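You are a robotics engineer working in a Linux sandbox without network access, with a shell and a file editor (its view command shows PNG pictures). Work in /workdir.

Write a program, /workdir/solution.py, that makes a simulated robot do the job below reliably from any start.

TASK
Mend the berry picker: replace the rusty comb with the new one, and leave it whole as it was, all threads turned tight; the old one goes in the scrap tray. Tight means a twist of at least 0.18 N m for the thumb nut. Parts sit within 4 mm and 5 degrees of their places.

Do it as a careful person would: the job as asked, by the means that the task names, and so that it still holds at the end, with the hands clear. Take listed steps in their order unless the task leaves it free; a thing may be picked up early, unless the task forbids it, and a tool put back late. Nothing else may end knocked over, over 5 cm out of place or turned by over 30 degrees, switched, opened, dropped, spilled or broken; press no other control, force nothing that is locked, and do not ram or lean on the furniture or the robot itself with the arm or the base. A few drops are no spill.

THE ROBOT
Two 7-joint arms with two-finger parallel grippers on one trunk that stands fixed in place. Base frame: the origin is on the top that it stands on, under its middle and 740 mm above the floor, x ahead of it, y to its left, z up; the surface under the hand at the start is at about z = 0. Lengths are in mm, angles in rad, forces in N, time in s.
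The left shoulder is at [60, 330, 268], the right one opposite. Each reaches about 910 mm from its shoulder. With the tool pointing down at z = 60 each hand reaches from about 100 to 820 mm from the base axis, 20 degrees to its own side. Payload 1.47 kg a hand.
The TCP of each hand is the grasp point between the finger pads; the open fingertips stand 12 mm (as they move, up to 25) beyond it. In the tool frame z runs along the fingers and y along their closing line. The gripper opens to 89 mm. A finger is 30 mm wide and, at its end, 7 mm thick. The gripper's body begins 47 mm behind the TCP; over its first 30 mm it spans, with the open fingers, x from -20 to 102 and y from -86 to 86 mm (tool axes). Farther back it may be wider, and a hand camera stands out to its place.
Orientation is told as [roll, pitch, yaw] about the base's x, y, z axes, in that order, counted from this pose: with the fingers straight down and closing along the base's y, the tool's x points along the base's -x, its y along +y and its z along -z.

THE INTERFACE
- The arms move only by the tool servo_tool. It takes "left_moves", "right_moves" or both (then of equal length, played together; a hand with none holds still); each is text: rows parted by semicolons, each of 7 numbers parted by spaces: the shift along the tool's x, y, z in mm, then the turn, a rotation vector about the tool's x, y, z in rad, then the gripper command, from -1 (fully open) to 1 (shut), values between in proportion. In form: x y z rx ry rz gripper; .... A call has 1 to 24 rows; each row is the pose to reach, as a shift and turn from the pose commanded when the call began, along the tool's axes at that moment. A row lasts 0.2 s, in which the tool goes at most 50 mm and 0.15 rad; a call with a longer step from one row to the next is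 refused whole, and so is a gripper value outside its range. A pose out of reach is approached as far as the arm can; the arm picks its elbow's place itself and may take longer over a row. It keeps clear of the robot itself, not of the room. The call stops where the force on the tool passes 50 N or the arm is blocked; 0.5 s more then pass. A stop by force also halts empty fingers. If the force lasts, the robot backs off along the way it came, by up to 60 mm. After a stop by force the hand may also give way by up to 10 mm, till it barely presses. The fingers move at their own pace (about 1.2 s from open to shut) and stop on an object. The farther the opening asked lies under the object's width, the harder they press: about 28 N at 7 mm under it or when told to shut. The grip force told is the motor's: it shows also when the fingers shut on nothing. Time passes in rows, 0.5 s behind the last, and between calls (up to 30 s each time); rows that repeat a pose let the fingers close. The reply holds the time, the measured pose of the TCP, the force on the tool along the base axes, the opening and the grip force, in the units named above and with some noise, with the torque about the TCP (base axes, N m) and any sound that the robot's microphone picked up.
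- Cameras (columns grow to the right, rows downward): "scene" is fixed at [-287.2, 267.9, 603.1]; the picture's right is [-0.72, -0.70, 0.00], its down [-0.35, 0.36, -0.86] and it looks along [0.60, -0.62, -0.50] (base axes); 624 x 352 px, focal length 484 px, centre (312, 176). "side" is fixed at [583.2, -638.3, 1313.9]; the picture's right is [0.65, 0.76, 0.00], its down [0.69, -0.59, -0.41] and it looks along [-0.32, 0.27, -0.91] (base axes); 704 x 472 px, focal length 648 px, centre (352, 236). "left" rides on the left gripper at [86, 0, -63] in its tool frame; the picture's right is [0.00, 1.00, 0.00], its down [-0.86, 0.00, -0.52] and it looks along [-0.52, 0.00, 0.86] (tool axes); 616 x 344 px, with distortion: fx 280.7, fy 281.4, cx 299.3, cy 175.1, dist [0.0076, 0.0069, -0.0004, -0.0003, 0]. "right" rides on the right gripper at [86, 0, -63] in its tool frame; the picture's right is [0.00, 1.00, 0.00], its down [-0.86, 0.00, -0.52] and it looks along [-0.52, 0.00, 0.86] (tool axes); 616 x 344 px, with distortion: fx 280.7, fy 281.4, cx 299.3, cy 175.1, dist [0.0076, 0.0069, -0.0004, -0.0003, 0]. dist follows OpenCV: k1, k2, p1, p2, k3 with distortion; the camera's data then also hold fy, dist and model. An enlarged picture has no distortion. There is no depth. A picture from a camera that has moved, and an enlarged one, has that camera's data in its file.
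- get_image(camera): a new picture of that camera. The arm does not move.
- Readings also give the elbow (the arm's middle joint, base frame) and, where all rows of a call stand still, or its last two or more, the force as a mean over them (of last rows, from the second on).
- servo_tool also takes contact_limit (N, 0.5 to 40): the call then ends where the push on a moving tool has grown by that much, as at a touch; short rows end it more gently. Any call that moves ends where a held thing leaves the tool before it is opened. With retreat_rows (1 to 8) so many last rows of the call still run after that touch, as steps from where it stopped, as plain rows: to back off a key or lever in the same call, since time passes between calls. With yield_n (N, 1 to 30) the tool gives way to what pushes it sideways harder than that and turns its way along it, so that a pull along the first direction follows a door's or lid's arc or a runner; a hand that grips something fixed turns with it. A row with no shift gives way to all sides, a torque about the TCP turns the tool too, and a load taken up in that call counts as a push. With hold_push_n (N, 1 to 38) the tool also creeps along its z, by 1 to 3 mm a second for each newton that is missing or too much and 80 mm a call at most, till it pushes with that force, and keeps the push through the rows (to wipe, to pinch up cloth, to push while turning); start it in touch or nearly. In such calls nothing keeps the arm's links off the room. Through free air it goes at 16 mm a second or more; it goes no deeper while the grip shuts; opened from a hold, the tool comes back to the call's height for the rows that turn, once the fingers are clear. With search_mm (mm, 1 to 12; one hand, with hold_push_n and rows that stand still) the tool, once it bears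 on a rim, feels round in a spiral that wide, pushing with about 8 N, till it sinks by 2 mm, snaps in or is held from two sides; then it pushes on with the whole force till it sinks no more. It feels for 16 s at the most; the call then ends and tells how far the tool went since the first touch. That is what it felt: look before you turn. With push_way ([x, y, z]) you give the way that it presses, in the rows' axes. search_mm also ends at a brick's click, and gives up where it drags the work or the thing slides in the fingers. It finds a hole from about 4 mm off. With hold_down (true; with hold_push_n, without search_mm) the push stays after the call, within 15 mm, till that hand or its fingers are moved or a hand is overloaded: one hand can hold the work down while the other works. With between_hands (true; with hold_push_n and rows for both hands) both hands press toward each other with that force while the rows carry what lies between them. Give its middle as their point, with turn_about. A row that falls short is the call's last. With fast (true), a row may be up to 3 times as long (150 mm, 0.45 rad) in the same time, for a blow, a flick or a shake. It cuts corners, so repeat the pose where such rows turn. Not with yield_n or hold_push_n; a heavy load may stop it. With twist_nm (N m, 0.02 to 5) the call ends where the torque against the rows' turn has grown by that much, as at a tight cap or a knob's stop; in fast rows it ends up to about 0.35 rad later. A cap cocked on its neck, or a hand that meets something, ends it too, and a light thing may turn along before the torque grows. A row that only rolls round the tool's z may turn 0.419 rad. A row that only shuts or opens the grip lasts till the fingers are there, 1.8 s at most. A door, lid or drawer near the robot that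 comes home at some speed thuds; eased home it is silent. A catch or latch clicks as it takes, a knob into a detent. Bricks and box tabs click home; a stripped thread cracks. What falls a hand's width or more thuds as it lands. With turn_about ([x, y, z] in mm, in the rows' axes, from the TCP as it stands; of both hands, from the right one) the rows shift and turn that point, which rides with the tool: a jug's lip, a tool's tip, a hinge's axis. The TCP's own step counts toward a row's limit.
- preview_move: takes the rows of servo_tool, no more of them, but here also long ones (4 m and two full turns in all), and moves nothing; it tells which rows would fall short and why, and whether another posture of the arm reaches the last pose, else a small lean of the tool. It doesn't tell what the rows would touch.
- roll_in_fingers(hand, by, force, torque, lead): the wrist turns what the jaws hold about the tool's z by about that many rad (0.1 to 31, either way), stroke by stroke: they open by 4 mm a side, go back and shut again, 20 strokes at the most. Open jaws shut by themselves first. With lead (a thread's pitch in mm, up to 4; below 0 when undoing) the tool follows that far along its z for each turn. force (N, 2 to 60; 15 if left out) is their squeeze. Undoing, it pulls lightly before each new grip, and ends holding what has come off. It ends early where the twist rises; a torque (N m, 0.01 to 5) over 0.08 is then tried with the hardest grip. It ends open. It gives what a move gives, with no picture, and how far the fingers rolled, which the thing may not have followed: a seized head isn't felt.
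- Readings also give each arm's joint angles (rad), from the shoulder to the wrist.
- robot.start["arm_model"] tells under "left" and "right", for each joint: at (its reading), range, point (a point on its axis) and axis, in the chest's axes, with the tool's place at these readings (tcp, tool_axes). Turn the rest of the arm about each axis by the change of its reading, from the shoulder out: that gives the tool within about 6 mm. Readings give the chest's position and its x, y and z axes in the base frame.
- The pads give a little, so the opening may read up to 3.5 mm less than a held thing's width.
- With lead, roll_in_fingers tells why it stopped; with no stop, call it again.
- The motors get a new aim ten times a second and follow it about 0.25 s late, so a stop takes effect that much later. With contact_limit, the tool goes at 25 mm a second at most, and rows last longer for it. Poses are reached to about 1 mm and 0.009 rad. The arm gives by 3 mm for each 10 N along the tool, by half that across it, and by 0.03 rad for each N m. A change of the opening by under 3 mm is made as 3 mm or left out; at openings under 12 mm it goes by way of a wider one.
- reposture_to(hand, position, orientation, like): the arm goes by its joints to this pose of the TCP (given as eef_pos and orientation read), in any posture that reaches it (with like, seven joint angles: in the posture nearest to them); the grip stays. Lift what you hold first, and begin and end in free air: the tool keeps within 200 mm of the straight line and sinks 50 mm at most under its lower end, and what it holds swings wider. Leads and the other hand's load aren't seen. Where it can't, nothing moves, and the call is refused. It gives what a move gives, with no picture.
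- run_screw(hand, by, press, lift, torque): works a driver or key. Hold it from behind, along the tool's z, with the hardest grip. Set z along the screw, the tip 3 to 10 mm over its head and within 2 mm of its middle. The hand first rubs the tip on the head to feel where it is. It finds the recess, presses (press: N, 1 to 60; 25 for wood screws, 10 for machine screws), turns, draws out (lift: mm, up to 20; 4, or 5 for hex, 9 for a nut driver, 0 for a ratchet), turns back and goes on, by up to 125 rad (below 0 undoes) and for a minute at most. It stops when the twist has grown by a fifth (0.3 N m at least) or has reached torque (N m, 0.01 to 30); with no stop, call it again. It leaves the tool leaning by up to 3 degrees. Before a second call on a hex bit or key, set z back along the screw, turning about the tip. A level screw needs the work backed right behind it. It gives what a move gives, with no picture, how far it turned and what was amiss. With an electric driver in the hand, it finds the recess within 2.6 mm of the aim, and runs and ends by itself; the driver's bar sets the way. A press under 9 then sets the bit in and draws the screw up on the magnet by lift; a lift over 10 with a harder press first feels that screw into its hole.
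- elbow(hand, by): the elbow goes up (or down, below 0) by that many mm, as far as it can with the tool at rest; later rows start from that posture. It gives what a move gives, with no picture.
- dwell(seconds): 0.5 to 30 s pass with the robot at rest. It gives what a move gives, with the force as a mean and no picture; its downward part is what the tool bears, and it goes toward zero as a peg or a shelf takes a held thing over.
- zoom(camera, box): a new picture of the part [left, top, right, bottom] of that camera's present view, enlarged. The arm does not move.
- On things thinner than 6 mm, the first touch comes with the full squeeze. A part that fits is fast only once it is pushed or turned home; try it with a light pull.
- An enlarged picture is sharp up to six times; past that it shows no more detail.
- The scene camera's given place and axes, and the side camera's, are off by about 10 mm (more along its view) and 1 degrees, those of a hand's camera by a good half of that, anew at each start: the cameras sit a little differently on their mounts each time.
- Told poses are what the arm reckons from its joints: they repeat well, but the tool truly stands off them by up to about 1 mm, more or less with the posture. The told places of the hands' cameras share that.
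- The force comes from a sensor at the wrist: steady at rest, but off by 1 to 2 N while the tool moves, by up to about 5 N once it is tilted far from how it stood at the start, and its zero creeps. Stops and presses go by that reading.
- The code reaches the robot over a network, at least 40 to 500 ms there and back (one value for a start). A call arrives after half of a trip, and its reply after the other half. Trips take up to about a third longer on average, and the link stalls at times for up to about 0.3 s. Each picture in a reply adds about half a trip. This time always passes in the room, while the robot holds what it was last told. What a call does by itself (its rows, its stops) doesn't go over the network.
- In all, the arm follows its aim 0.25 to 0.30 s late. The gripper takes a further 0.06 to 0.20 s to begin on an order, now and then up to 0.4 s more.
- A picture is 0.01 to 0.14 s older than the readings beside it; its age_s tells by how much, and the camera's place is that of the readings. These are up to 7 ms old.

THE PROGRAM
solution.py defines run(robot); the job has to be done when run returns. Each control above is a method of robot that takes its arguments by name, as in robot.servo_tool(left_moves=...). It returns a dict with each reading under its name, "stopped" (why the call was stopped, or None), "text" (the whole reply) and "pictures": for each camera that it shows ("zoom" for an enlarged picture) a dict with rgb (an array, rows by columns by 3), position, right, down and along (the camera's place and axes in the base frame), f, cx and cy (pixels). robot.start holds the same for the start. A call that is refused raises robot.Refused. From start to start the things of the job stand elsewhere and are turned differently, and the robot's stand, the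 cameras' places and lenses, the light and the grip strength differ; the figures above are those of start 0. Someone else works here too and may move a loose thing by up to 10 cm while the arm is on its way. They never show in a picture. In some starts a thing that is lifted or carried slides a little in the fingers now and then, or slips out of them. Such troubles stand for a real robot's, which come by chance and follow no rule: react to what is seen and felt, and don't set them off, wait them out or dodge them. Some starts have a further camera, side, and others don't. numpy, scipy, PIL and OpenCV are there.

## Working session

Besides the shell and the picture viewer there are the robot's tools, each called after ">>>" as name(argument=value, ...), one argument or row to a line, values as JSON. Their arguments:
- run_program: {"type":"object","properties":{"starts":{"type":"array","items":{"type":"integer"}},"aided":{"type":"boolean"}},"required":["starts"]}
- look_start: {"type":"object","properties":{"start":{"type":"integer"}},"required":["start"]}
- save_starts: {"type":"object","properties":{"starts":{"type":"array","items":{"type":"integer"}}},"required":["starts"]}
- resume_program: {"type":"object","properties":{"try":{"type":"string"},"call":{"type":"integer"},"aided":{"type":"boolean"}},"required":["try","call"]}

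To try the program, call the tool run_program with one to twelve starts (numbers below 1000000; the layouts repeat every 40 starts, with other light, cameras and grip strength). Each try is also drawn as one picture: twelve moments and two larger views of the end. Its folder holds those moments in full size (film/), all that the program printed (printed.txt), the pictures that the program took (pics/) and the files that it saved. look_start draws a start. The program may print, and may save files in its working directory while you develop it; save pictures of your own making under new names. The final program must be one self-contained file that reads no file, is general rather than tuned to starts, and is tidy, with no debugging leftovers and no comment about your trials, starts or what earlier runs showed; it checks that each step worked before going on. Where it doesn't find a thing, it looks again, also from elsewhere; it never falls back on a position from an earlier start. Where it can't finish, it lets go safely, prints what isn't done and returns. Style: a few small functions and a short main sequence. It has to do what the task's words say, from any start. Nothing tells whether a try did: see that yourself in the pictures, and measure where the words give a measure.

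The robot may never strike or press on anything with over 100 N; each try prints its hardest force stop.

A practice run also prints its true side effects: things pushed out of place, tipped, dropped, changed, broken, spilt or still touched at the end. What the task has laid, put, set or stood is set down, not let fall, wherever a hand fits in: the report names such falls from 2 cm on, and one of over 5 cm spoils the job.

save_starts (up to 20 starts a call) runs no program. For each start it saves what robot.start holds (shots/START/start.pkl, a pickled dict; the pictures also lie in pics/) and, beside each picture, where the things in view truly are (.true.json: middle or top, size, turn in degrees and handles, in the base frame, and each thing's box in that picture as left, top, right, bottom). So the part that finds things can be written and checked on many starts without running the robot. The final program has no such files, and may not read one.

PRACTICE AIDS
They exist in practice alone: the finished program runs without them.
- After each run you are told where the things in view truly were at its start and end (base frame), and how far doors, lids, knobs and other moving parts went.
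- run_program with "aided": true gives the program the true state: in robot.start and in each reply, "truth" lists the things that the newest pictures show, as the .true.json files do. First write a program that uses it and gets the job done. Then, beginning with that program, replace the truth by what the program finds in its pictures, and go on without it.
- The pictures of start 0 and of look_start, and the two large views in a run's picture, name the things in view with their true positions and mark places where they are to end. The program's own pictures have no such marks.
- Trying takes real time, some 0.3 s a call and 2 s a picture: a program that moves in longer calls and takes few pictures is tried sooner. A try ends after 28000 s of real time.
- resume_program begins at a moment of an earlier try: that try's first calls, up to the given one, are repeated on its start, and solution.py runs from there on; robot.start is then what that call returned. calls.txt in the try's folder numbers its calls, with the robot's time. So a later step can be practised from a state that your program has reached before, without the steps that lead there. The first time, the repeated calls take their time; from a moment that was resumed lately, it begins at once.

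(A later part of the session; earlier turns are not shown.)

```bash
cd /workdir && cat src/d_job.py
```

```text
# ---------------------------------------------------------------- finding

def lookouts(arm, part):
    """Wide views of the table, beginning near where the part was last seen."""
    near = -150 * arm.side if part.pose is None else part.pose[1]
    for x in (390, 320):
        for y in sorted(arm.side * np.arange(-150, 601, 150), key=lambda y: abs(y - near)):
            yield arm.look_out(x, y)


def likenesses(view, part, levels):
    """The best few poses and levels at which a view shows something like the part."""
    keep(view, np.zeros(3))  #D
    found = [(score - level / 2000, pose, level) for level in levels
             for score, pose in likely_poses(view, replace(part, level=level))]
    found.sort(key=lambda guess: -guess[0])
    log('  lookout', part.name, [(round(float(s), 2), p.round(2).tolist(), l) for s, p, l in found[:4]])  #D
    return [(pose, level) for score, pose, level in found[:4] if score > max(part.likeness, found[0][0] - 0.08)]


def guesses(arm, part, levels=(0.0,)):
    """Poses and levels to try: where the part was last seen, then wherever a wide view shows its like."""
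    if part.pose is not None:
        yield part.pose, part.level
    for view in lookouts(arm, part):
        yield from likenesses(view, part, levels)


def make_out(arm, part):
    """Finds a part near where it fell by its colours alone, from right above; tells whether it is there."""
    for _ in range(2):
        found = likenesses(arm.look_out(*part.pose[:2], 280), part, (0.0, 25.0, 50.0, 75.0))
        near = [(pose, level) for pose, level in found if np.linalg.norm((pose - part.pose)[:2]) < 120]
        if not near:
            return False
        part.pose, part.level = near[0]
    return True


def sight(arm, part, window):
    """Measures the part's pose from where the hand is; gives the camera's place and the holes, or None."""
    expected = part.rim_points()
    views = arm.look_at(expected, window)
    holes = holes_in(views, part, expected, window)
    if holes is None:
        return None
    part.pose = pose_between(holes, part.pose[2])
    return views[0].eye, holes


def close_in(arm, part, turn):
    """Comes down over a part in two looks, which also tell how high it lies; tells whether it is there."""
    sightings, grip = [], part.level + part.grip[1]
    for z, window in ((max(CLEAR, grip + 110), 14), (grip + 50, 9)):
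        arm.go([*grip_point(part, part.pose, 0)[:2], max(z, CLEAR + part.level / 2)], part.pose[2] + turn)
        sightings.append(arm.feel_to(z, 5, 5) and sight(arm, part, window))
        if not sightings[-1]:
            arm.to_height(max(arm.pos[2], CLEAR))
            return False
    rise = rise_of(sightings)
    log('  rise', part.name, part.level, rise)  #D
    if abs(rise) > 2.5:
        part.pose, part.level = pose_between(raised(*sightings[-1], rise), part.pose[2]), max(part.level + rise, 0)
    return True


def calibrate(arm, mark):
    """Looks at a pair of holes or studs from all sides, which shows how the camera truly sits."""
    pair, shots = mark.rim_points(), []
    for turn, z, back in ((2, 250, 0), (2, 180, 30), (1, 215, -10), (1, 280, 10), (0, 260, 60), (0, 175, 30)):
        yaw = mark.pose[2] + arm.side * turn * TURN / 4
        arm.run(arm.path([*(mark.pose[:2] + back * heading(yaw)), z], yaw))
        shots.append([view.picture for view in arm.look_at(pair, 20)])
    fix = arm.fix
    for window in (20, 3):
        sightings = []
        for views in ([View(picture, fix) for picture in shot] for shot in shots):
            holes = holes_in(views, mark, pair, window)
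            if holes is not None:
                sightings.append([(view.picture, view.pixels(hole)) for view, hole in zip(views, holes)])
        if len(sightings) < 4:
            return False
        fix, pair = camera_fix(sightings, np.c_[pair[:, :2], [mark.top] * 2])
    arm.fix, STUDS.pose = fix, pose_between(pair, 0)
    mark.pose = STUDS.pose
    return True


def sight_studs(arm, turn):
    """Measures the studs anew, as the sole has play in its frame."""
    yaw = STUDS.pose[2] + turn
    for back, z, window in ((20, CLEAR, 5), (0, CLEAR + 30, 8), (50, CLEAR, 12)):
        arm.go([*(STUDS.pose[:2] + back * heading(yaw)), z], yaw)
        if sight(arm, STUDS, window):
            return
    raise Trouble("the studs are not to be seen")


def seat_pose(part):
    return shifted(STUDS.pose, 0, part.aside)


def on_studs(arm, part):
    """Whether the part is seen in its place on the picker."""
    seat = seat_pose(part)
    arm.go([*(seat[:2] - 20 * heading(seat[2])), 300], seat[2])
    view = arm.look()
    keep(view, np.r_[seat[:2], part.seat])  #D
    log('  on studs', part.name, [(round(float(s), 2), (p - seat).round(2).tolist()) for s, p in likely_poses(view, replace(part, level=part.seat))[:4]])  #D
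    return any(score > 0.78 and np.linalg.norm(part.rim_points(pose) - part.rim_points(seat), axis=1).max() < 11
               for score, pose in likely_poses(view, replace(part, level=part.seat)))


def find_tray(arm):
    for view in lookouts(arm, TRAY):
        keep(view, np.zeros(3))  #D
        log('  lookout tray', [(round(float(s), 2), p.round(2).tolist()) for s, p in likely_poses(view, TRAY)[:1]])  #D
        pose = best_pose([view], TRAY)
        if pose is not None:
            TRAY.pose = pose
            return
    raise Trouble("the scrap tray is not to be found")


class Table:
    """A map of the free table."""

    def __init__(self, views):
        free = np.max([view.plan(colours(view)["table"], GRID, 0) for view in views], 0) > 0.5
        free = ndimage.binary_opening(ndimage.median_filter(free, 3), iterations=3) & (GRID[..., 0] > 85)
        self.room = ndimage.distance_transform_edt(np.pad(free, 1))[1:-1, 1:-1] * CELL
        self.taken = []

    def room_at(self, point):
        i, j = np.clip((point - GRID[0, 0]) / CELL, 0, np.array(GRID.shape[:2]) - 1).astype(int)
        return self.room[i, j]

    def reserve(self, arm, part):
        """A pose for the part on free table, in easy reach and near the picker."""
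        reach = np.linalg.norm(GRID - arm.shoulder, axis=2)
        spare = np.min([self.room - part.room, reach - 260, 640 - reach]
                       + [np.linalg.norm(GRID - spot, axis=2) - radius - part.radius for spot, radius in self.taken], 0)
        merit = 100 * np.minimum(spare, 6) - np.linalg.norm(GRID - STUDS.pose[:2], axis=2)
        best = np.unravel_index(np.argmax(merit), merit.shape)
        if spare[best] < -15:
            raise Trouble(f"there is no room for the {part.name}")
        self.taken.append((GRID[best], part.radius))
        yaw = STUDS.pose[2] + arm.polar(np.r_[GRID[best], 0], 0)[1] - arm.polar(STUDS.pose, 0)[1]
        log('  spot', part.name, GRID[best], round(yaw, 2), spare[best].round())  #D
        return np.r_[GRID[best] - part.middle * heading(yaw), yaw]


# ---------------------------------------------------------------- taking

def grip_point(part, pose, level):
    return np.r_[pose[:2] + part.grip[0] * heading(pose[2]), level + part.grip[1]]


def way_to_hold(arm, table, part):
    """The turn and skew of the best grip in reach, or None. Jaws that come askew turn the part as they shut."""
    pos = grip_point(part, part.pose, part.level)

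    def cost(way):
        yaw = part.pose[2] + sum(way)
        camera_room = min(table.room_at(pos[:2] - 125 * heading(yaw)), 40)
        return 300 * abs(way[1]) - camera_room + 5 * abs(arm.polar(pos, yaw)[3] - np.pi) + 100 * part.missed.count(way)

    for turn, skew in sorted(itertools.product(part.turns, (0, 0.25, -0.25, 0.5, -0.5, 0.75, -0.75)), key=cost):
        if arm.reaches(pos, part.pose[2] + turn + skew):
            log('  way', part.name, round(turn, 2), skew)  #D
            return turn, skew
    return None


def grasp(arm, part, turn, skew=0.0):
    """Comes down round the part and shuts the jaws on it."""
    pos, yaw = grip_point(part, part.pose, part.level), part.pose[2] + turn + skew
    arm.jaws(part.width + (8 if part.mounted and part in NUTS else 15) + 65 * abs(skew))
    arm.go([*pos[:2], arm.pos[2]], yaw)
    arm.go_exactly(pos + [0, 0, 35], yaw)
    arm.feel_to(pos[2], 3)
    if arm.pos[2] > pos[2] + (3 if part.mounted else 9):
        part.missed += ((turn, skew),)
        raise Trouble(f"something is in the way at the {part.name}")
    arm.jaws(0)
    log('  grasp', part.name, brief(arm))  #D
    arm.held, arm.turn = part, turn
    arm.offset = attitude(turn).inv().apply([-part.grip[0], 0, part.level - arm.pos[2]])
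    if not arm.holding():
        raise Trouble(f"the jaws did not shut squarely on the {part.name}")


def check_hold(arm):
    """Measures, by its holes, how the part now sits in the fingers."""
    part = arm.held
    arm.take_stock()
    part.pose, part.level = arm.load()
    expected = part.rim_points()
    views = arm.look_at(expected, 12)
    holes = holes_in(views, part, expected, 12, least=0.47)
    if not arm.holding():
        raise Trouble(f"the {part.name} has slipped out")
    if holes is not None:
        holes = raised(views[0].eye, holes, rise_of([(views[0].eye, holes)]))
        log('  in hand', part.name, arm.rot.inv().apply(holes - expected).round(2).tolist(), brief(arm))  #D
        arm.offset = arm.rot.inv().apply(holes.mean(0) - arm.pos) + [0, 0, part.top]
        arm.turn = wrap(arm.yaw - pose_between(holes, part.pose[2])[2])


def lift(arm):
    """Raises the held part to its travelling height."""
    arm.to_height(arm.held.travel + arm.offset[2])
    arm.held.mounted = False
    check_hold(arm)
    if arm.held.travel + arm.offset[2] > arm.pos[2] + 2:
        arm.to_height(arm.held.travel + arm.offset[2])


def touch(arm, part, way):
    """Feels with shut fingers how high a part lies that rests on something."""
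    arm.jaws(0)
    arm.go([*grip_point(part, part.pose, 0)[:2], CLEAR], part.pose[2] + sum(way))
    arm.feel_to(part.grip[1], 3, 2.5)
    part.level = max(arm.pos[2] - 13 - part.grip[1], 0)
    arm.to_height(arm.pos[2] + 25)
    return way


def home_in(arm, table, part):
    """Finds a loose part, on the table or on top of something, and hovers over it; gives the way to hold it."""
    last_seen = part.pose
    for part.pose, part.level in guesses(arm, part, (0.0, HOOD.top + 6)):
        way = way_to_hold(arm, table, part)
        if way:
            arm.jaws(part.width + 20 + 55 * abs(way[1]))
            if close_in(arm, part, sum(way)):
                return touch(arm, part, way) if part.level > 6 else way
    part.pose = last_seen
    way = last_seen is not None and make_out(arm, part) and way_to_hold(arm, table, part)
    if not way:
        raise Trouble(f"the {part.name} is not to be found within reach")
    return touch(arm, part, way)


def pick_up(arm, table, part):
    grasp(arm, part, *home_in(arm, table, part))
    lift(arm)


def draw_off(arm):
    """Draws the held part up along the studs; if it sticks, it is left on them."""
    part = arm.held
    top = STUDS.top + 2 - part.hollow + arm.offset[2]
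    if not any(arm.pos[2] > top or arm.feel_to(top, 4, 6) for _ in range(2)):
        lower(arm, part.seat)
        release(arm, seat_pose(part), part.seat)
        raise Trouble(f"the {part.name} did not come off the studs")
    lift(arm)


def turn_at_studs(arm, table, part):
    """The yaw of the tool, counted from the picker's, with which the part will be held there."""
    if part in NUTS:
        return nut_turn(arm)
    return (part.pose is not None and way_to_hold(arm, table, part) or part.turns)[0]


def lift_off(arm, table, part):
    part.pose, part.level = STUDS.pose, part.seat
    turn = turn_at_studs(arm, table, part)
    sight_studs(arm, turn)
    part.pose = STUDS.pose
    grasp(arm, part, turn)
    draw_off(arm)


# ---------------------------------------------------------------- putting

def tool_pose(arm, pose, level, *tilts):
    """The TCP and the angles that bring the held part to a pose, with its underside at that level."""
    angles = pose[2] + arm.turn, *tilts
    return np.r_[pose[:2], level] - attitude(*angles).apply(arm.offset), *angles


def lower(arm, level):
    """Lowers the held part until it bears, firmly enough to right a tilt; tells how far over this level that is."""
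    z = level + arm.offset[2]
    if arm.holding() and (arm.pos[2] < z + 12 or arm.feel_to(z + 10, 4, 8)):
        arm.feel_to(z - 6, 1.2, 8)
    if not arm.holding():
        raise Trouble(f"the {arm.held.name} has slipped out")
    return arm.pos[2] - z


def release(arm, pose, level):
    part, arm.held = arm.held, None
    part.pose, part.level = pose, level
    arm.jaws(part.width + 9)
    arm.to_height(max(arm.pos[2], CLEAR))


def set_down(arm, pose, level, within):
    """Sets the held part down at a pose, unless it meets something on the way; tells whether it did."""
    arm.go(*tool_pose(arm, pose, arm.held.travel))
    check_hold(arm)
    if lower(arm, level) > within:
        lift(arm)
        return False
    release(arm, pose, level)
    return True


def set_aside(arm, table):
    part = arm.held
    while part.spot is None or not set_down(arm, part.spot, 0.0, 12):
        part.spot = table.reserve(arm, part)


def lay_in_tray(arm):
    comb = arm.held
    for yaw in sorted(TRAY.pose[2] + np.arange(4) * TURN / 4, key=lambda yaw: abs(wrap(yaw + arm.turn - arm.yaw))):
        pose = np.r_[TRAY.pose[:2] + 36 * heading(yaw), yaw]
        if arm.reaches(*tool_pose(arm, pose, TRAY.top)[:2]):
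            set_down(arm, pose, TRAY.top, 8)
            break
    find_tray(arm)
    if arm.held or np.linalg.norm(comb.pose[:2] - 36 * heading(comb.pose[2]) - TRAY.pose[:2]) > 20:
        raise Trouble(f"the {comb.name} is not in the tray")


def thread_on(arm, pose):
    """Lowers the held part's holes over the studs' tips; tells whether they went in."""
    tips = STUDS.top - arm.held.hollow
    if arm.held is NEW_COMB:  # the tines swing round behind the studs, well away from the robot
        over = np.r_[pose[:2] + 45 * heading(pose[2]), arm.pos[2]]
        arm.go(over, arm.polar(arm.pos, arm.yaw)[3] + arm.polar(over, 0)[1])
        arm.go(over, pose[2] + arm.turn)
    arm.go(*tool_pose(arm, pose, arm.held.travel))
    check_hold(arm)
    arm.go(*tool_pose(arm, pose, tips + 9))
    arm.go_exactly(*tool_pose(arm, pose, tips + 3))
    arm.feel_to(tips - 5.5 + arm.offset[2], 1.0, 2.5)
    if arm.holding() and arm.load()[1] > tips - 4:
        arm.run([(arm.pos, arm.rot)] * 2, hold_push_n=6, search_mm=4)
        log('  search', brief(arm))  #D
        arm.take_stock()
    return arm.holding() and arm.load()[1] < tips - 4


def mount(arm, table):
    """Puts the held part on the studs. A nut comes to rest on the first turn of the thread."""
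    part, pose = arm.held, seat_pose(arm.held)
    level = part.seat + THREAD * (part in NUTS)
    if part in NUTS:
        arm.turn = nut_turn(arm)
    if not (thread_on(arm, pose) and lower(arm, level) < 6):
        draw_off(arm)
        set_aside(arm, table)
        raise Trouble(f"the {part.name} did not go onto the studs")
    part.mounted = True
    release(arm, pose, level)


# ---------------------------------------------------------------- the nuts

def nut_turn(arm):
    """The tool's yaw, counted from the picker's, at which the fingers pass beside the handle."""
    return min((TURN / 4, -TURN / 4), key=lambda turn: abs(arm.polar(STUDS.pose, STUDS.pose[2] + turn)[3] - np.pi))


def take_hold(arm, nut, way):
    """Takes a nut on its stud, with the wrist at the start of a stroke that way (1 is up)."""
    nut.pose = seat_pose(nut)
    arm.jaws(nut.width + 8)
    if not close_in(arm, nut, nut_turn(arm)):
        raise Trouble("the nut is not on its stud")
    grasp(arm, nut, nut_turn(arm) - way * STROKE / 2)
    arm.held = None


def spin(arm, nut, way, **options):
    """Three strokes that turn the nut up (1) or down (-1); tells whether nothing stopped them."""
    pos, rot, poses = arm.pos, arm.rot, []
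    for _ in range(3):
        nut.level = np.clip(nut.level + way * LEAD * STROKE / TURN, nut.seat - 0.5, nut.seat + THREAD + 0.5)
        end = np.r_[pos[:2], nut.level + nut.grip[1]]
        turned = [Rotation.from_euler("z", way * (STROKE - 0.002) * k / 3) * rot for k in range(4)]
        poses += list(zip(np.linspace(pos, end, 4), turned)) + [(end, r) for r in turned[::-1]]
        pos = end
    arm.grip = 1 - (nut.width + 8) / 44.4
    free = arm.run(poses, ([1.0] * 4 + [arm.grip] * 4) * 3, **options)
    log('  spin', free, brief(arm))  #D
    return free


def comes_free(arm):
    """Pulls lightly at the nut; the hand stays up if it came along."""
    arm.jaws(0)
    arm.rest()
    z, before = arm.pos[2], arm.read("force")[2]
    arm.to_height(z + 2.5)
    arm.rest()
    log('  pull', before, brief(arm))  #D
    if before - arm.read("force")[2] < 2.5 and arm.feel_to(z + 12, 2):
        return True
    arm.to_height(z)
    return False


def unscrew(arm, nut):
    take_hold(arm, nut, 1)
    for _ in range(16):
        if not spin(arm, nut, 1):
            break
        if nut.level > nut.seat + THREAD + 0.4 and comes_free(arm):
            arm.held = nut
            return lift(arm)
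    raise Trouble("the nut does not come off")


def tighten(arm, nut):
    """Runs a nut down till it bears, then turns it with a twist well over the one asked for."""
    take_hold(arm, nut, -1)
    if all(spin(arm, nut, -1, twist_nm=0.12) for _ in range(15)) or nut.level > nut.seat + 2:
        raise Trouble("the nut did not come down on the handle")
    nut.level, firm = nut.seat, 0
    for _ in range(TRIES):
        arm.jaws(nut.width + 8)
        arm.go(grip_point(nut, nut.pose, nut.seat), nut.pose[2] + nut_turn(arm) + 0.4)
        arm.reply = arm.robot.roll_in_fingers(hand=arm.hand, by=0.8, force=30, torque=0.4, lead=LEAD)
        log('  roll', brief(arm))  #D
        firm += "rose to the torque" in arm.reply["text"]
        arm.take_stock()
        if firm == 2:
            arm.grip = 1 - arm.read("width") / 44.4
            return arm.to_height(CLEAR)
    raise Trouble("the nut did not get tight")


# ---------------------------------------------------------------- the whole picker

def hemmed_in(arms):
    """Whether the tines end so near an arm's base that a comb cannot be lifted past it."""
    tips = STUDS.rim_points()[:, :2] - 100 * heading(STUDS.pose[2])
    return any(np.linalg.norm(tips - arm.shoulder, axis=1).min() < 110 for arm in arms)


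def slide_into_frame(arm, pose):
    """Dips a corner of the sole into the frame, slides it up to both walls and lays it flat; tells whether it went in."""
    arm.go(*tool_pose(arm, shifted(pose, 16, -5), PICKER.travel, NOD, LEAN))
    for way, nod in (((0, 14), NOD), ((-30, 0), 0.0)):
        lower(arm, 3)
        arm.to_height(arm.pos[2] + 3)
        arm.run(arm.line(arm.pos + shifted(pose, *way) - pose, 1.5), contact_limit=3.5)
        log('  slide', arm.load(), brief(arm))  #D
        arm.run(arm.path(*tool_pose(arm, arm.load()[0], arm.load()[1] - 3, nod)))
    return lower(arm, 0) < 6 and (arm.load()[0] - pose)[:2] @ heading(pose[2]) < 5


def turn_round(arm, table, picker):
    """Lifts the picker out of its frame by the handle and puts it back the other way round."""
    turn, _ = home_in(arm, table, picker)
    start, level = picker.pose, picker.level
    if picker.spot is None:
        picker.spot = shifted(start, 2 * picker.middle) + [0, 0, TURN / 2]
    grasp(arm, picker, turn)
    arm.to_height(arm.pos[2] + 4)
    check_hold(arm)
    for back, rise in ((0, 9), (18, 9), (18, picker.travel)):
        arm.go(*tool_pose(arm, shifted(start, back), level + rise, NOD))
    seated = slide_into_frame(arm, picker.spot)
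    release(arm, arm.load()[0], 0.0)
    home_in(arm, table, picker)
    log('  turned', seated, picker.pose, picker.spot, picker.level)  #D
    if not seated or picker.level or np.linalg.norm(picker.rim_points() - picker.rim_points(picker.spot), axis=1).max() > 6:
        raise Trouble("the picker does not sit in its frame")
    STUDS.pose, picker.spot = picker.pose, None


# ---------------------------------------------------------------- the job

def take_off(arm, table, part):
    """Takes a part off the picker, or from where it fell."""
    if not part.mounted:
        pick_up(arm, table, part)
    elif part in NUTS:
        unscrew(arm, part)
    else:
        lift_off(arm, table, part)


def remove(arm, table, part):
    if not arm.held:
        take_off(arm, table, part)
    set_aside(arm, table)


def scrap(arm, table, part):
    if not arm.held:
        find_tray(arm)
        take_off(arm, table, part)
    lay_in_tray(arm)


def fit(arm, table, part):
    """Fetches a part and puts it in its place on the picker."""
    if not (part.mounted or arm.held):
        sight_studs(arm, turn_at_studs(arm, table, part))
        pick_up(arm, table, part)
        part.spot = part.pose if part.spot is None else part.spot
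    if arm.held:
        mount(arm, table)
    if part in NUTS:
        tighten(arm, part)


def recover(arm, part):
    """Sees what has become of a part after a mishap."""
    if arm.holding() and not part.mounted:
        return
    if arm.holding():
        lower(arm, 0)
    if arm.held:
        part.pose, part.level, arm.held = arm.load()[0], 0.0, None
    arm.jaws(max(arm.read("width"), part.width + 9))
    arm.to_height(max(arm.pos[2], CLEAR + 30))
    if part is not PICKER:
        was_mounted, part.mounted = part.mounted, on_studs(arm, part)
        if part.mounted and not (was_mounted and part.level):
            part.level = part.seat + THREAD * (part in NUTS)


def persist(step, arm, table, part):
    """Repeats a step until it works."""
    for attempt in range(TRIES):
        try:
            if attempt:
                recover(arm, part)
            return step(arm, table, part)
        except Trouble as trouble:
            last = trouble
            log('  TROUBLE', trouble, brief(arm))  #D
    raise last


def call_up(arm, other):
    """Parks the other arm and readies this one."""
    if not arm.ready:
        other.park()
        arm.get_ready()


def find_picker(arms):
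    """Finds the picker; gives the arms, first the one that has it at the easier distance."""
    scout, other = sorted(arms, key=lambda arm: abs(arm.pos[1]))
    call_up(scout, other)
    for PICKER.pose, _ in guesses(scout, PICKER):
        arm, other = sorted(arms, key=lambda arm: abs(arm.polar(PICKER.pose, 0)[0] - 480))
        call_up(arm, other)
        if calibrate(arm, PICKER):
            return arm, other
        call_up(*sorted(arms, key=lambda arm: arm is not scout))
    raise Trouble("the picker is not to be found")


def survey(arm):
    """Notes where the new comb and the tray lie, and keeps room free for the parts that come off."""
    views = [arm.look_out(390, arm.side * y) for y in (-150, 50, 250)]
    table = Table(views)
    NEW_COMB.pose, TRAY.pose = best_pose(views, NEW_COMB), best_pose(views, TRAY)
    log('  survey', NEW_COMB.pose, TRAY.pose)  #D
    for part in (HOOD, HANDLE, *NUTS):
        part.spot = table.reserve(arm, part)
    return table


def arm_for(step, arm, other):
    """Readies the arm for a step: the other one serves a tray that is beyond the first."""
    if step is scrap and (TRAY.pose is None or arm.polar(TRAY.pose, 0)[0] > 700):
        call_up(other, arm)
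        if not (calibrate(other, STUDS) or calibrate(other, STUDS)):
            raise Trouble(f"the {other.hand} hand's camera does not find the studs")
        return other
    call_up(arm, other)
    return arm


def let_go(arm):
    """Sets down what the hand holds right where it is, and lifts the hand clear."""
    if arm.holding():
        arm.feel_to(arm.offset[2] - 4, 2)
    arm.held = None
    arm.jaws(arm.read("width") + 9)
    arm.feel_to(max(arm.pos[2], 300), 5, 10)


def run(robot):
    arms = [Arm(robot, "left"), Arm(robot, "right")]
    steps = [(remove, part) for part in (*NUTS, HANDLE, HOOD)] + [(scrap, OLD_COMB)]
    steps += [(fit, part) for part in (NEW_COMB, HOOD, HANDLE, *NUTS)]
    try:
        arm, other = find_picker(arms)
        table = survey(arm)
        if hemmed_in(arms):
            steps = [(turn_round, PICKER), *steps, (turn_round, PICKER)]
        while steps:
            step, part = steps[0]
            persist(step, arm_for(step, arm, other), table, part)
            steps.pop(0)
        print("The picker is mended.")
    except (Trouble, robot.Refused) as trouble:
        print(f"Stopped: {trouble}. Not done:", ", ".join(f"{step.__name__} ({part.name})" for step, part in steps))
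    for arm in arms:
        let_go(arm)
```

```bash
cd /workdir && cat src/z_debug.py; cat resume.sh sh.sh lg.sh; cat /tmp/x3.py; ls dev; ls runs | tail -30
```

```text
# ---- debugging aids (not in the final program)
import pickle as _pickle
np.set_printoptions(suppress=True, linewidth=220, precision=2)
_LOG = open('log.txt', 'w'); _S = {'n': 0, 'calls': 0, 't': 0, 'truth': None, 'step': 0}
def log(*a):
    print('%4d %6.1f' % (_S['calls'], _S['t']), *a, file=_LOG, flush=True)
_RESUME = None   # (state file, step number)
_STOP = None
def _parts(): return dict(new=NEW_COMB, old=OLD_COMB, n0=NUTS[0], n1=NUTS[1], handle=HANDLE, hood=HOOD, tray=TRAY, studs=STUDS, picker=PICKER)
_find_picker, _survey, _hemmed_in, _arm_for, _persist = find_picker, survey, hemmed_in, arm_for, persist
def find_picker(arms):
    if not _RESUME:
        _S['arms'] = _find_picker(arms); return _S['arms']
    d = _pickle.load(open(_RESUME[0], 'rb')); out = []
    for hand, fix, grip, first, shoulder, ready in d['arms']:
        a = arms[hand == 'right']
        a.fix, a.grip, a.first, a.shoulder, a.ready = fix, grip, (first[0], Rotation.from_quat(first[1]), first[2]), shoulder, ready; a.take_stock(); out.append(a)
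    table = Table.__new__(Table); table.__dict__.update(d['table'])
    for n, p in _parts().items(): p.__dict__.update(d['parts'][n])
    _S.update(arms=out, table=table, hemmed=d['hemmed'])
    return out
def survey(arm):
    if not _RESUME: _S['table'] = _survey(arm)
    return _S['table']
def hemmed_in(arms):
    if not _RESUME: _S['hemmed'] = _hemmed_in(arms)
    return _S['hemmed']
def arm_for(step, arm, other):
    k = _S['step'] = _S['step'] + 1
    if _RESUME and k < _RESUME[1]: return None
    if _STOP and k > _STOP: raise SystemError('stop')
    log('==', k, step.__name__)
    arms = [(a.hand, a.fix, a.grip, (a.first[0], a.first[1].as_quat(), a.first[2]), a.shoulder, a.ready) for a in (arm, other)]
    _pickle.dump(dict(arms=arms, table=_S['table'].__dict__, calls=_S['calls'], hemmed=_S['hemmed'],
                      parts={n: {f: getattr(p, f) for f in ('pose', 'level', 'spot', 'mounted', 'missed')} for n, p in _parts().items()}), open('state%02d.pkl' % k, 'wb'))
    return _arm_for(step, arm, other)
def persist(step, arm, table, part):
    if arm: _persist(step, arm, table, part)
def dbg_breakaway(arm):
    for nut in NUTS:
        nut.level = nut.seat
        take_hold(arm, nut, 1); arm.jaws(36); arm.rest(); t0 = arm.read('ft_torque')[2]; out = []; arm.jaws(0)
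        for k in range(14):
            arm.run([(arm.pos, Rotation.from_euler('z', 0.03) * arm.rot)] * 3); out.append(float(round(arm.read('ft_torque')[2] - t0, 2)))
        log('  BREAK', out)
        arm.jaws(36); arm.to_height(CLEAR)
def brief(arm):
    r, h = arm.reply, arm.hand
    ex = [l for l in r['text'].split('\n') if not l.startswith(('left_', 'right_', 'chest', 'time_s')) and 'joints allow' not in l]
    return f"{r[h+'_eef_pos']} {r[h+'_orientation']} F{r[h+'_force']} T{r[h+'_ft_torque']} w{r[h+'_width']} g{r[h+'_finger_force']} " + ' | '.join(ex)
def keep(view, point):
    _S['n'] += 1
    _pickle.dump(dict(pic=view.picture, eye=view.eye, axes=view.axes, point=point, call=_S['calls']), open('z%04d.pkl' % _S['calls'], 'wb'))
class _Spy:
    def __init__(self, robot): 
        self.robot, self.start, self.Refused = robot, dict(robot.start), robot.Refused
        if _RESUME: self.start['pictures'] = dict(left=None, right=None); _S['calls'] = _pickle.load(open(_RESUME[0], 'rb'))['calls']
    def __getattr__(self, name):
        def call(**kw):
            _S['calls'] += 1
            r = getattr(self.robot, name)(**kw)
            _S['t'] = r.get('time_s', _S['t'])
            if r.get('truth'):
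                for t in r['truth']:
                    if 'centre' in t:
                        k = (t['name'], tuple(t['centre']), t['yaw'], t['tilt'])
                        if k not in _S.setdefault('seen', set()): _S['seen'].add(k); log('     TRUE', *k)
            if 'sound' in r.get('text', '') or 'thud' in r.get('text', '') or 'heard' in r.get('text', ''): log('     SOUND', [l for l in r['text'].split('\n') if 'sound' in l or 'heard' in l])
            return r
        return call
_run = run
def _after(): pass
def run(robot):
    import traceback
    try:
        _run(_Spy(robot)); _after()
    except Exception:
        log(traceback.format_exc()); print(traceback.format_exc()[-200:])
    log('== end')
#!/bin/bash
# ./resume.sh 019_start0 step  -> builds solution.py that resumes at that step, prints the call
cd /workdir; f=/workdir/runs/$1/state$(printf %02d $2).pkl
echo "_RESUME = ('$f', $2)" > /tmp/extra.py; [ -n "$3" ] && cat $3 >> /tmp/extra.py; ./build.sh dev /tmp/extra.py
python3 -c "import pickle;print('call',pickle.load(open('$f','rb'))['calls'])"
#!/bin/bash
# sh.sh run from to [width]
awk -v a=$2 -v b=$3 '$1>=a && $1<=b' /workdir/runs/$1/log.txt | grep -v -E ' spin | exact |TRUE (scrap|berry)' | sed -E 's/stopped in row/STOP/; s/the force on the tool changed by as much as was asked; the commanded pose now lies.*//; s/, / /g; s/ +/ /g; s/np.float64//; s/array//; s/ T\[[^]]*\]//; s/(right|left) hand out of reach approached as far as the arm can://' | cut -c1-${4:-200}
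#!/bin/bash
# lg.sh run from-pattern [n] [width]
awk -v p="$2" '$0~p{f=1} f' /workdir/runs/$1/log.txt | grep -v -E ' spin |  stop |TRUE (picker leaf|scrap)' | sed -E 's/stopped in row/STOP/; s/the force on the tool changed by as much as was asked; the commanded pose now lies.*//; s/, / /g; s/ +/ /g' | cut -c1-${4:-170} | head -${3:-60}
_run0 = Arm.run
_P = 0.012
def _run1(self, poses, grips=None, **o):
    if '_rng' not in _S: _S['_rng'] = np.random.default_rng(int(abs(self.first[0]).sum() * 10) + 1)
    rng = _S['_rng']
    if grips is None and self.holding() and self.held is not PICKER and not self.held.mounted and _S.get('dropped') != _S['step']:
        for k, (pos, rot) in enumerate(poses[:20]):
            p = pos + rot.apply(self.offset)
            near = np.linalg.norm(p[:2] - STUDS.pose[:2]) < 130
            if p[2] > 40 and rng.random() < _P * (1 if near and not o else 0.15):
                rows = (list(poses) + [poses[-1]] * 4)[:k + 4]
                _run0(self, rows, [1.0] * k + [1 - (self.held.width + 6) / 44.4] * 4)
                log('  DROP', self.held.name, p.round(), 'from studs', (p[:2] - STUDS.pose[:2]).round())
                _S['dropped'] = _S['step']
                _run0(self, [(self.pos, self.rot)] * 2); self.take_stock()
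                return False
    return _run0(self, poses, grips, **o)
Arm.run = _run1
collect.py
kin.py
lib.py
mont.py
pm.py
t1.py
t10.py
t2.py
t3.py
t4.py
t5.py
t6.py
t7.py
t8.py
t9.py
vis0.py
zm.py
027_start62
027_start75
028_start43
028_start44
028_start49
028_start75
029_start42
029_start43
029_start44
029_start45
029_start49
029_start50
029_start51
029_start54
029_start56
029_start61
029_start74
029_start75
030_start43
030_start46
030_start47
030_start52
030_start53
030_start55
030_start57
030_start59
030_start64
030_start66
030_start67
030_start75
```

View /workdir/start0/pics/000_side.png

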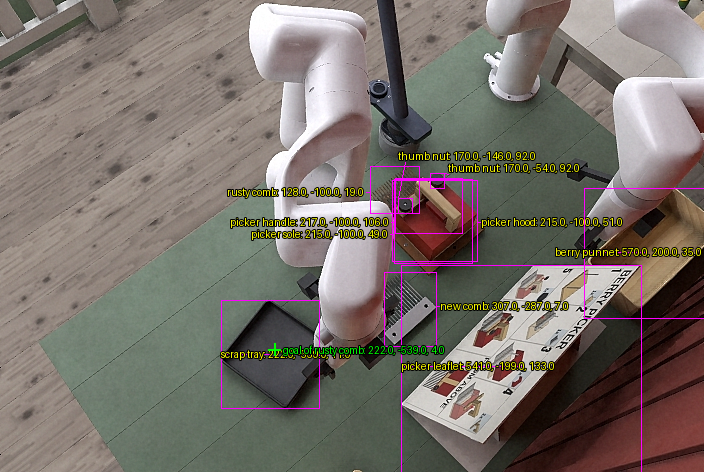

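```bash
cd /workdir && ls runs/029_start42 | head -20; ls runs/029_start42/film; cat runs/029_start42/printed.txt; ./sh.sh 029_start42 0 1000 170 | grep -v TRUE | head -150
```

```text
calls.txt
film
film.png
log.txt
pics
printed.txt
solution.py
state01.pkl
state02.pkl
state03.pkl
state04.pkl
state05.pkl
state06.pkl
state07.pkl
state08.pkl
state09.pkl
state10.pkl
z0009.pkl
z0012.pkl
z0013.pkl
00_0s.png
01_36s.png
02_88s.png
03_134s.png
04_240s.png
05_350s.png
06_554s.png
07_764s.png
08_944s.png
09_1119s.png
10_1388s.png
11_1602s.png
The picker is mended.
 9 20.6 lookout picker [(0.96 [153.0 -102.0 0.0] 0.0)]
 33 49.6 holes picker 0.42 [[0.49 0.28] [0.5 0.3]] [[11.62 -1.88] [10.75 4.5]] 98.38
 33 49.6 holes picker 0.35 [[0.39 0.31] [0.4 0.28]] None None
 33 49.6 holes picker 0.35 [[0.47 0.27] [0.38 0.31]] None None
 33 49.6 holes picker 0.37 [[0.43 0.25] [0.45 0.28]] [[17.62 3.62] [16.62 9.62]] 98.01
 33 49.6 holes picker 0.42 [[0.5 0.27] [0.48 0.31]] [[20.0 -2.0] [18.88 4.25]] 98.26
 33 49.6 holes picker 0.35 [[0.37 0.34] [0.39 0.36]] None None
 37 59.9 lookout picker [(0.93 [153.0 -108.0 0.0] 0.0)]
 61 88.1 holes picker 0.42 [[0.51 0.3] [0.47 0.29]] [[11.88 4.75] [11.0 11.12]] 98.38
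 61 88.1 holes picker 0.35 [[0.42 0.3] [0.39 0.37]] None None
 61 88.1 holes picker 0.35 [[0.44 0.27] [0.37 0.29]] None None
 61 88.1 holes picker 0.37 [[0.44 0.35] [0.43 0.25]] [[17.5 9.88] [16.25 15.88]] 98.01
 61 88.1 holes picker 0.41 [[0.49 0.29] [0.47 0.33]] [[19.75 4.38] [18.62 10.62]] 98.26
 61 88.1 holes picker 0.35 [[0.38 0.33] [0.38 0.32]] None None
 65 98.5 lookout picker [(0.58 [129.0 -123.0 0.52] 0.0)]
 69 104.8 lookout picker []
 73 111.5 lookout picker []
 77 118.4 lookout picker []
 81 128.4 lookout picker [(0.96 [156.0 -102.0 0.0] 0.0)]
 105 156.8 holes picker 0.42 [[0.5 0.29] [0.49 0.27]] [[9.12 -1.25] [8.25 4.88]] 98.13
 105 156.8 holes picker 0.35 [[0.4 0.29] [0.41 0.3]] None None
 105 156.8 holes picker 0.35 [[0.48 0.25] [0.38 0.36]] None None
 105 156.8 holes picker 0.36 [[0.42 0.25] [0.44 0.29]] [[14.75 3.88] [13.75 9.88]] 98.01
 105 156.8 holes picker 0.42 [[0.48 0.28] [0.5 0.28]] [[16.75 -2.0] [15.88 4.12]] 98.13
 105 156.8 holes picker 0.36 [[0.39 0.35] [0.41 0.38]] [[-26.0 17.0] [19.0 5.25]] 92.01
 105 156.8 fix 4 [ 3.34 -2.66 12.01] [ 20.2 -14.2 0.3] worst [ 0.3 15.91 44.76] [ 169.71 -146.7 101.03 169.3 -54.51 101.02]
 105 156.8 holes picker 0.68 [[0.68 0.18] [0.68 0.2]] [[0.25 0.12] [0.12 -0.12]] 91.94
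 105 156.8 holes picker 0.67 [[0.68 0.16] [0.66 0.17]] [[-0.75 -0.25] [-0.88 -0.25]] 92.19
 105 156.8 holes picker 0.66 [[0.63 0.2] [0.68 0.2]] [[-0.62 0.62] [-0.62 0.0]] 91.56
 105 156.8 holes picker 0.60 [[0.57 0.1] [0.64 0.14]] [[0.12 0.12] [0.0 -0.25]] 91.81
 105 156.8 holes picker 0.58 [[0.57 0.22] [0.6 0.22]] [[0.12 0.0] [0.0 -0.12]] 92.06
 105 156.8 holes picker 0.63 [[0.65 0.15] [0.61 0.17]] [[0.5 0.5] [0.25 0.25]] 91.94
 105 156.8 fix 6 [ 2.38 -4.17 11.29] [ 12.6 -11.6 7.7] worst [0.19 0.26 0.32] [ 169.44 -146.61 101.03 169.49 -54.48 101.02]
 117 177.8 survey [ 273. -318. 3.67] [ 264. -531. 4.97]
 117 177.8 spot hood [192. 93.] 0.26 8.0
 117 177.8 spot handle [381. 90.] 0.68 6.0
 117 177.8 spot thumb nut [291. 177.] 0.74 7.0
 117 177.8 spot thumb nut [345. 210.] 0.92 7.0
 117 177.8 == 1 remove
 120 200.5 feel 222 True [170.1 -147.5 223.6] [0.005 0.002 1.571] F[-0.2 0.4 0.2] w36.0 g0.0 
 122 201.8 holes thumb nut 0.63 [[0.63 0.32]] [[-0.25 0.0]] 0.0
 124 207.4 feel 162 True [169.5 -147.7 162.6] [0.005 0.002 1.571] F[0.2 0.3 -0.2] w36.0 g0.1 
 126 208.8 holes thumb nut 0.67 [[0.67 0.22]] [[0.12 -0.25]] 0.0
 126 208.8 rise thumb nut 84 -1.0
 133 220.9 feel 112.0 True [170.1 -146.6 111.7] [0.003 0.004 0.942] F[-0.1 0.1 0.0] w36.0 g0.2 
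 134 222.8 grasp thumb nut [169.4 -147.0 111.6] [0.002 0.0 0.944] F[0.5 -0.6 0.6] w28.4 g27.6 
 149 327.3 pull 0.4 [169.8 -147.0 120.3] [0.0 0.0 0.946] F[0.1 0.3 -0.1] w28.8 g28.2 
 150 329.1 feel 130.5 True [169.7 -146.8 130.5] [0.0 0.0 0.946] F[0.0 0.0 -0.1] w28.8 g27.3 
 154 333.1 holes thumb nut 0.71 [[0.71 0.25]] [[-1.25 -0.75]] 0.0
 154 333.1 in hand thumb nut [[1.34 0.58 0.0]] [169.4 -146.6 190.1] [0.0 0.0 0.946] F[-0.2 0.1 0.0] w28.8 g28.0 
 158 339.9 holes thumb nut 0.80 [[0.8 0.22]] [[-0.5 0.62]] 0.0
 158 339.9 in hand thumb nut [[-0.67 0.43 0.0]] [292.0 177.3 190.3] [-0.002 -0.002 1.675] F[-0.3 0.7 -0.1] w28.8 g27.9 
 160 350.1 feel 38.0 True [292.3 177.4 37.8] [-0.002 -0.002 1.674] F[-0.4 0.0 0.1] w28.8 g28.1 
 161 353.2 stop left [292.0 177.5 28.5] [-0.002 -0.002 1.674] F[0.0 0.5 0.6] w28.8 g28.1 STOP 10 (left hand): 
 162 354.6 feel 22.0 False [292.0 177.5 28.5] [-0.002 -0.002 1.674] F[0.0 0.4 0.6] w28.8 g28.1 
 164 358.3 == 2 remove
 167 365.0 feel 222 True [170.0 -53.9 222.5] [-0.002 -0.002 1.571] F[0.1 0.1 -0.5] w37.6 g0.0 
 169 366.4 holes thumb nut 0.62 [[0.62 0.32]] [[-0.25 -0.5]] 0.0
 171 371.9 feel 162 True [169.4 -54.8 162.0] [-0.002 -0.002 1.571] F[-0.3 0.3 0.0] w37.6 g0.1 
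 173 373.2 holes thumb nut 0.68 [[0.68 0.26]] [[-0.12 -0.12]] 0.0
 173 373.2 rise thumb nut 84 -0.5
 178 382.7 feel 112.0 True [169.7 -54.9 111.5] [0.0 0.0 0.944] F[-0.6 0.0 -0.3] w37.6 g0.0 
 179 384.6 grasp thumb nut [169.7 -54.9 111.5] [0.0 0.002 0.944] F[0.5 -0.3 0.4] w28.4 g27.9 
 194 488.1 pull -0.2 [170.1 -54.7 120.6] [-0.002 0.0 0.942] F[-0.2 0.3 -0.2] w28.8 g28.1 
 195 489.9 feel 130.5 True [169.6 -54.5 130.2] [-0.002 0.0 0.941] F[0.1 0.8 -0.3] w28.8 g27.7 
 199 494.1 holes thumb nut 0.67 [[0.67 0.22]] [[-0.62 0.25]] 0.0
 199 494.1 in hand thumb nut [[0.17 0.65 -0.0]] [169.3 -54.8 190.0] [-0.002 0.0 0.942] F[0.1 0.1 -0.6] w28.8 g28.2 
 203 500.8 holes thumb nut 0.81 [[0.81 0.24]] [[-0.25 0.62]] 0.0
 203 500.8 in hand thumb nut [[-0.67 0.06 0.0]] [345.2 210.5 188.8] [0.005 0.0 1.868] F[-0.1 0.6 -0.2] w28.8 g27.8 
 205 510.7 feel 38.0 True [345.9 211.6 38.3] [0.005 0.0 1.868] F[-0.5 0.5 -0.5] w28.8 g28.1 
 206 513.8 stop left [345.9 211.3 28.3] [0.005 0.0 1.868] F[0.4 0.3 0.4] w28.8 g27.6 STOP 11 (left hand): 
 207 515.1 feel 22.0 False [345.9 211.3 28.3] [0.005 0.0 1.868] F[0.1 0.1 0.2] w28.8 g28.4 
 209 519.0 == 3 remove
 210 519.0 way handle 0.0 0
 214 525.0 holes studs 0.53 [[0.53 0.31] [0.54 0.28]] [[0.25 0.0] [-0.25 0.25]] 92.25
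 223 539.1 feel 146.0 True [199.0 -99.4 145.7] [0.001 -0.002 0.003] F[-0.1 0.0 -0.2] w36.7 g0.0 
 224 541.0 grasp handle [198.9 -99.5 146.0] [0.0 0.0 0.003] F[0.1 0.2 -0.5] w22.0 g28.1 
 225 543.3 feel 171.0 True [199.1 -99.1 170.5] [-0.002 0.0 0.003] F[-0.5 0.0 -0.8] w22.0 g27.9 
 230 547.1 holes handle 0.79 [[0.8 0.23] [0.78 0.27]] [[-0.12 -0.25] [-0.25 -0.12]] 92.13
 230 547.1 in hand handle [[0.25 -0.14 -0.25] [0.37 -0.22 -0.25]] [199.9 -99.3 191.8] [0.0 0.002 0.003] F[-0.1 -0.1 -1.0] w22.0 g28.2 
 235 553.6 holes handle 0.77 [[0.78 0.2] [0.75 0.28]] [[-0.88 0.25] [-0.5 0.38]] 91.86
 235 553.6 in hand handle [[0.4 0.64 0.25] [0.03 0.7 0.25]] [367.4 79.4 191.3] [0.002 -0.002 0.682] F[0.0 -0.2 -0.9] w22.0 g27.9 
 237 562.1 feel 82.0 True [367.3 79.1 82.1] [0.004 -0.002 0.681] F[-0.2 0.3 -0.9] w22.0 g27.4 
 238 564.9 stop left [367.7 78.7 75.5] [0.002 -0.007 0.682] F[0.1 0.5 1.0] w22.0 g27.5 STOP 10 (left hand): 
 239 566.2 feel 66.0 False [367.7 78.7 75.6] [0.002 -0.005 0.682] F[-0.3 0.5 0.5] w22.0 g28.0 
 241 569.9 == 4 remove
 242 569.9 way hood 0.0 0
 246 574.1 holes studs 0.61 [[0.61 0.34] [0.61 0.25]] [[-0.12 -0.12] [-0.12 -0.12]] 92.0
 255 588.4 feel 101.0 True [211.9 -99.9 101.4] [-0.002 -0.004 0.009] F[0.1 0.7 -0.2] w28.1 g0.0 
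 256 590.4 grasp hood [211.9 -100.0 101.5] [-0.002 -0.004 0.009] F[0.1 0.8 -0.6] w14.0 g27.9 
 257 592.7 feel 128.0 True [212.0 -99.8 127.8] [-0.002 -0.004 0.009] F[-0.1 0.2 -1.8] w14.0 g28.0 
 262 596.9 holes hood 0.67 [[0.67 0.35] [0.67 0.33]] [[-1.88 -0.25] [-1.62 -0.38]] 91.87
 262 596.9 in hand hood [[1.88 -0.23 -0.01] [1.63 -0.36 -0.01]] [212.4 -100.1 209.1] [-0.002 -0.004 0.009] F[0.0 0.3 -1.9] w14.0 g28.3 
 267 603.0 holes hood 0.64 [[0.65 0.31] [0.62 0.33]] [[-0.25 1.0] [-0.38 0.62]] 91.67
 267 603.0 in hand hood [[-0.15 0.88 0.25] [0.07 0.84 0.25]] [190.3 93.1 208.7] [-0.004 0.003 0.26] F[0.2 0.2 -1.8] w14.0 g28.0 
 269 611.4 feel 99.2 True [190.1 93.5 99.3] [-0.004 0.003 0.26] F[-0.1 0.2 -1.9] w14.0 g27.4 
 270 615.0 stop left [190.0 93.4 89.1] [-0.004 -0.002 0.262] F[-0.2 0.3 -1.7] w14.0 g28.2 STOP 13 (left hand): 
 271 616.4 feel 83.2 False [190.1 93.2 89.0] [-0.004 -0.002 0.262] F[-0.4 0.7 -1.1] w14.0 g27.7 
 273 619.5 == 5 scrap
 302 664.9 holes studs 0.60 [[0.61 0.27] [0.59 0.3]] [[7.88 2.5] [8.0 3.25]] 92.75
 302 664.9 holes studs 0.59 [[0.59 0.26] [0.59 0.29]] [[6.75 2.25] [6.88 3.25]] 93.0
 302 664.9 holes studs 0.45 [[0.48 0.22] [0.43 0.32]] [[-1.5 7.62] [-1.25 7.5]] 91.87
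 302 664.9 holes studs 0.45 [[0.44 0.26] [0.46 0.24]] [[-1.25 8.88] [-1.0 8.75]] 91.87
 302 664.9 holes studs 0.40 [[0.41 0.4] [0.41 0.4]] [[-7.0 -2.0] [-6.75 -1.25]] 92.75
 302 664.9 holes studs 0.58 [[0.58 0.45] [0.57 0.43]] [[-5.38 -1.88] [-5.12 -1.0]] 92.87
 302 664.9 fix 6 [2.15 2.53 4.13] [-15.6 -0.9 2.3] worst [0.24 0.25 0.28] [ 170.07 -145.88 96.99 170.08 -53.83 97.03]
 302 664.9 holes studs 0.59 [[0.59 0.21] [0.59 0.25]] [[-0.12 0.0] [-0.12 0.25]] 92.3
 302 664.9 holes studs 0.56 [[0.55 0.21] [0.57 0.24]] [[0.0 -0.12] [0.0 0.0]] 92.18
 302 664.9 holes studs 0.46 [[0.48 0.21] [0.45 0.32]] [[-0.12 0.0] [-0.12 0.0]] 92.05
 302 664.9 holes studs 0.46 [[0.44 0.24] [0.48 0.2]] [[0.25 0.25] [0.25 0.12]] 91.93
 302 664.9 holes studs 0.38 [[0.38 0.31] [0.37 0.23]] [[0.0 0.0] [0.0 -0.12]] 91.93
 302 664.9 holes studs 0.54 [[0.54 0.31] [0.53 0.25]] [[0.0 0.0] [0.0 0.0]] 92.05
 302 664.9 fix 6 [2.16 2.45 4.23] [-15.9 -0.8 1.8] worst [0.2 0.25 0.28] [ 170.11 -145.85 96.99 170.06 -53.83 97.02]
 307 676.6 lookout tray [(0.97 [267.0 -522.0 0.39])]
 308 676.6 way rusty comb -1.57 0
 312 689.4 holes studs 0.48 [[0.49 0.25] [0.48 0.23]] [[0.0 -0.12] [0.0 -0.12]] 92.0
 321 704.5 feel 43.0 True [169.6 -99.6 42.5] [0.009 -0.004 -1.564] F[-0.4 -0.7 0.5] w46.8 g0.1 
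 322 706.4 grasp rusty comb [169.5 -99.6 42.7] [0.009 -0.004 -1.562] F[-0.8 -1.2 1.0] w32.0 g27.9 
 323 711.7 feel 130.0 True [169.8 -100.1 129.5] [0.009 -0.004 -1.564] F[-0.2 -0.1 -1.6] w32.0 g27.5 
 328 715.4 holes rusty comb 0.73 [[0.75 0.25] [0.71 0.28]] [[-1.25 -1.38] [-0.88 -0.5]] 92.87
 328 715.4 in hand rusty comb [[-0.13 -1.23 -0.76] [-0.15 -0.85 -0.76]] [170.1 -99.5 150.5] [0.011 -0.004 -1.564] F[-0.3 -0.7 -1.2] w32.0 g28.2 
 334 723.8 holes rusty comb 0.75 [[0.76 0.25] [0.74 0.22]] [[-0.25 0.5] [0.0 -0.38]] 91.1
 334 723.8 in hand rusty comb [[-0.66 -0.07 0.75] [-0.69 -0.17 0.75]] [299.9 -508.0 148.6] [-0.004 0.007 -1.182] F[-0.4 -0.5 -1.3] w32.0 g27.5 
 336 731.7 feel 45.0 True [299.8 -508.0 45.3] [-0.005 0.008 -1.18] F[-0.4 -0.4 -1.3] w32.0 g27.8 
 337 735.3 stop right [300.4 -508.0 33.9] [-0.014 0.005 -1.18] F[-0.4 -0.4 0.5] w32.0 g27.7 STOP 14 (right hand): 
 338 736.6 feel 29.0 False [300.4 -508.1 34.2] [-0.009 0.005 -1.18] F[-0.1 -0.4 0.7] w32.0 g28.0 
 344 747.1 lookout tray [(0.96 [264.0 -522.0 0.39])]
 344 747.1 == 6 fit
 350 764.4 way new comb -1.57 0
 354 770.0 holes studs 0.50 [[0.45 0.25] [0.55 0.26]] [[-0.25 -1.0] [-0.62 -0.5]] 92.5
 355 770.0 way new comb -1.57 0
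 357 778.4 feel 190.0 True [274.0 -318.3 191.8] [0.002 0.0 2.095] F[-0.3 0.4 -0.8] w52.4 g0.1 
 360 779.9 holes new comb 0.77 [[0.76 0.19] [0.78 0.27]] [[5.12 3.75] [1.5 1.38]] 92.35
 362 787.4 feel 81.0 True [278.4 -315.5 82.9] [0.002 0.0 2.049] F[0.1 -0.2 0.2] w52.4 g0.0 
 365 788.8 holes new comb 0.77 [[0.75 0.21] [0.78 0.19]] [[-0.12 0.75] [0.12 0.25]] 92.56
 365 788.8 rise new comb 0.0 0.75
 372 800.6 feel 31.0 True [276.5 -314.8 30.8] [0.002 0.0 2.049] F[-0.1 0.5 0.3] w47.5 g0.1 
 373 802.5 grasp new comb [276.6 -314.8 31.0] [0.001 0.002 2.047] F[-0.3 0.7 0.0] w32.0 g28.1 
 378 807.2 holes new comb 0.48 [[0.43 0.13] [0.53 0.17]] [[-0.88 -0.38] [-0.75 -1.12]] 92.72
 378 807.2 in hand new comb [[0.89 0.97 -0.5] [0.93 1.2 -0.5]] [275.7 -314.9 151.2] [0.002 0.0 2.049] F[0.2 0.4 -1.5] w32.0 g28.3 
 385 821.1 holes new comb 0.47 [[0.4 0.2] [0.52 0.24]] None None
 393 833.0 stop left [168.3 -101.8 127.6] [0.0 0.0 -1.564] F[-0.4 0.2 -1.3] w32.0 g28.4 STOP 6 (left hand): 
 394 834.4 feel 122.0 False [168.4 -102.0 127.8] [0.0 -0.002 -1.564] F[-0.2 0.1 -1.0] w32.0 g27.6 
 395 847.3 stop left [168.4 -102.5 47.6] [0.0 -0.002 -1.564] F[-0.3 0.0 -1.1] w32.0 g28.3 
 396 848.7 search [168.4 -102.5 47.6] [0.0 -0.002 -1.564] F[0.0 -0.2 -1.3] w32.0 g27.7 
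 398 852.6 stop left [168.5 -102.7 42.8] [-0.002 -0.004 -1.566] F[-0.2 1.3 0.7] w32.0 g27.9 STOP 9 (left hand): 
 399 854.0 feel 36.5 False [168.5 -102.6 42.8] [-0.002 -0.003 -1.564] F[-0.1 0.3 -0.4] w32.0 g27.8 
 401 857.5 == 7 fit
 413 869.8 holes studs 0.50 [[0.47 0.38] [0.53 0.41]] [[-0.88 -0.62] [-0.62 0.0]] 92.62
 414 869.8 way hood 0.0 0
```

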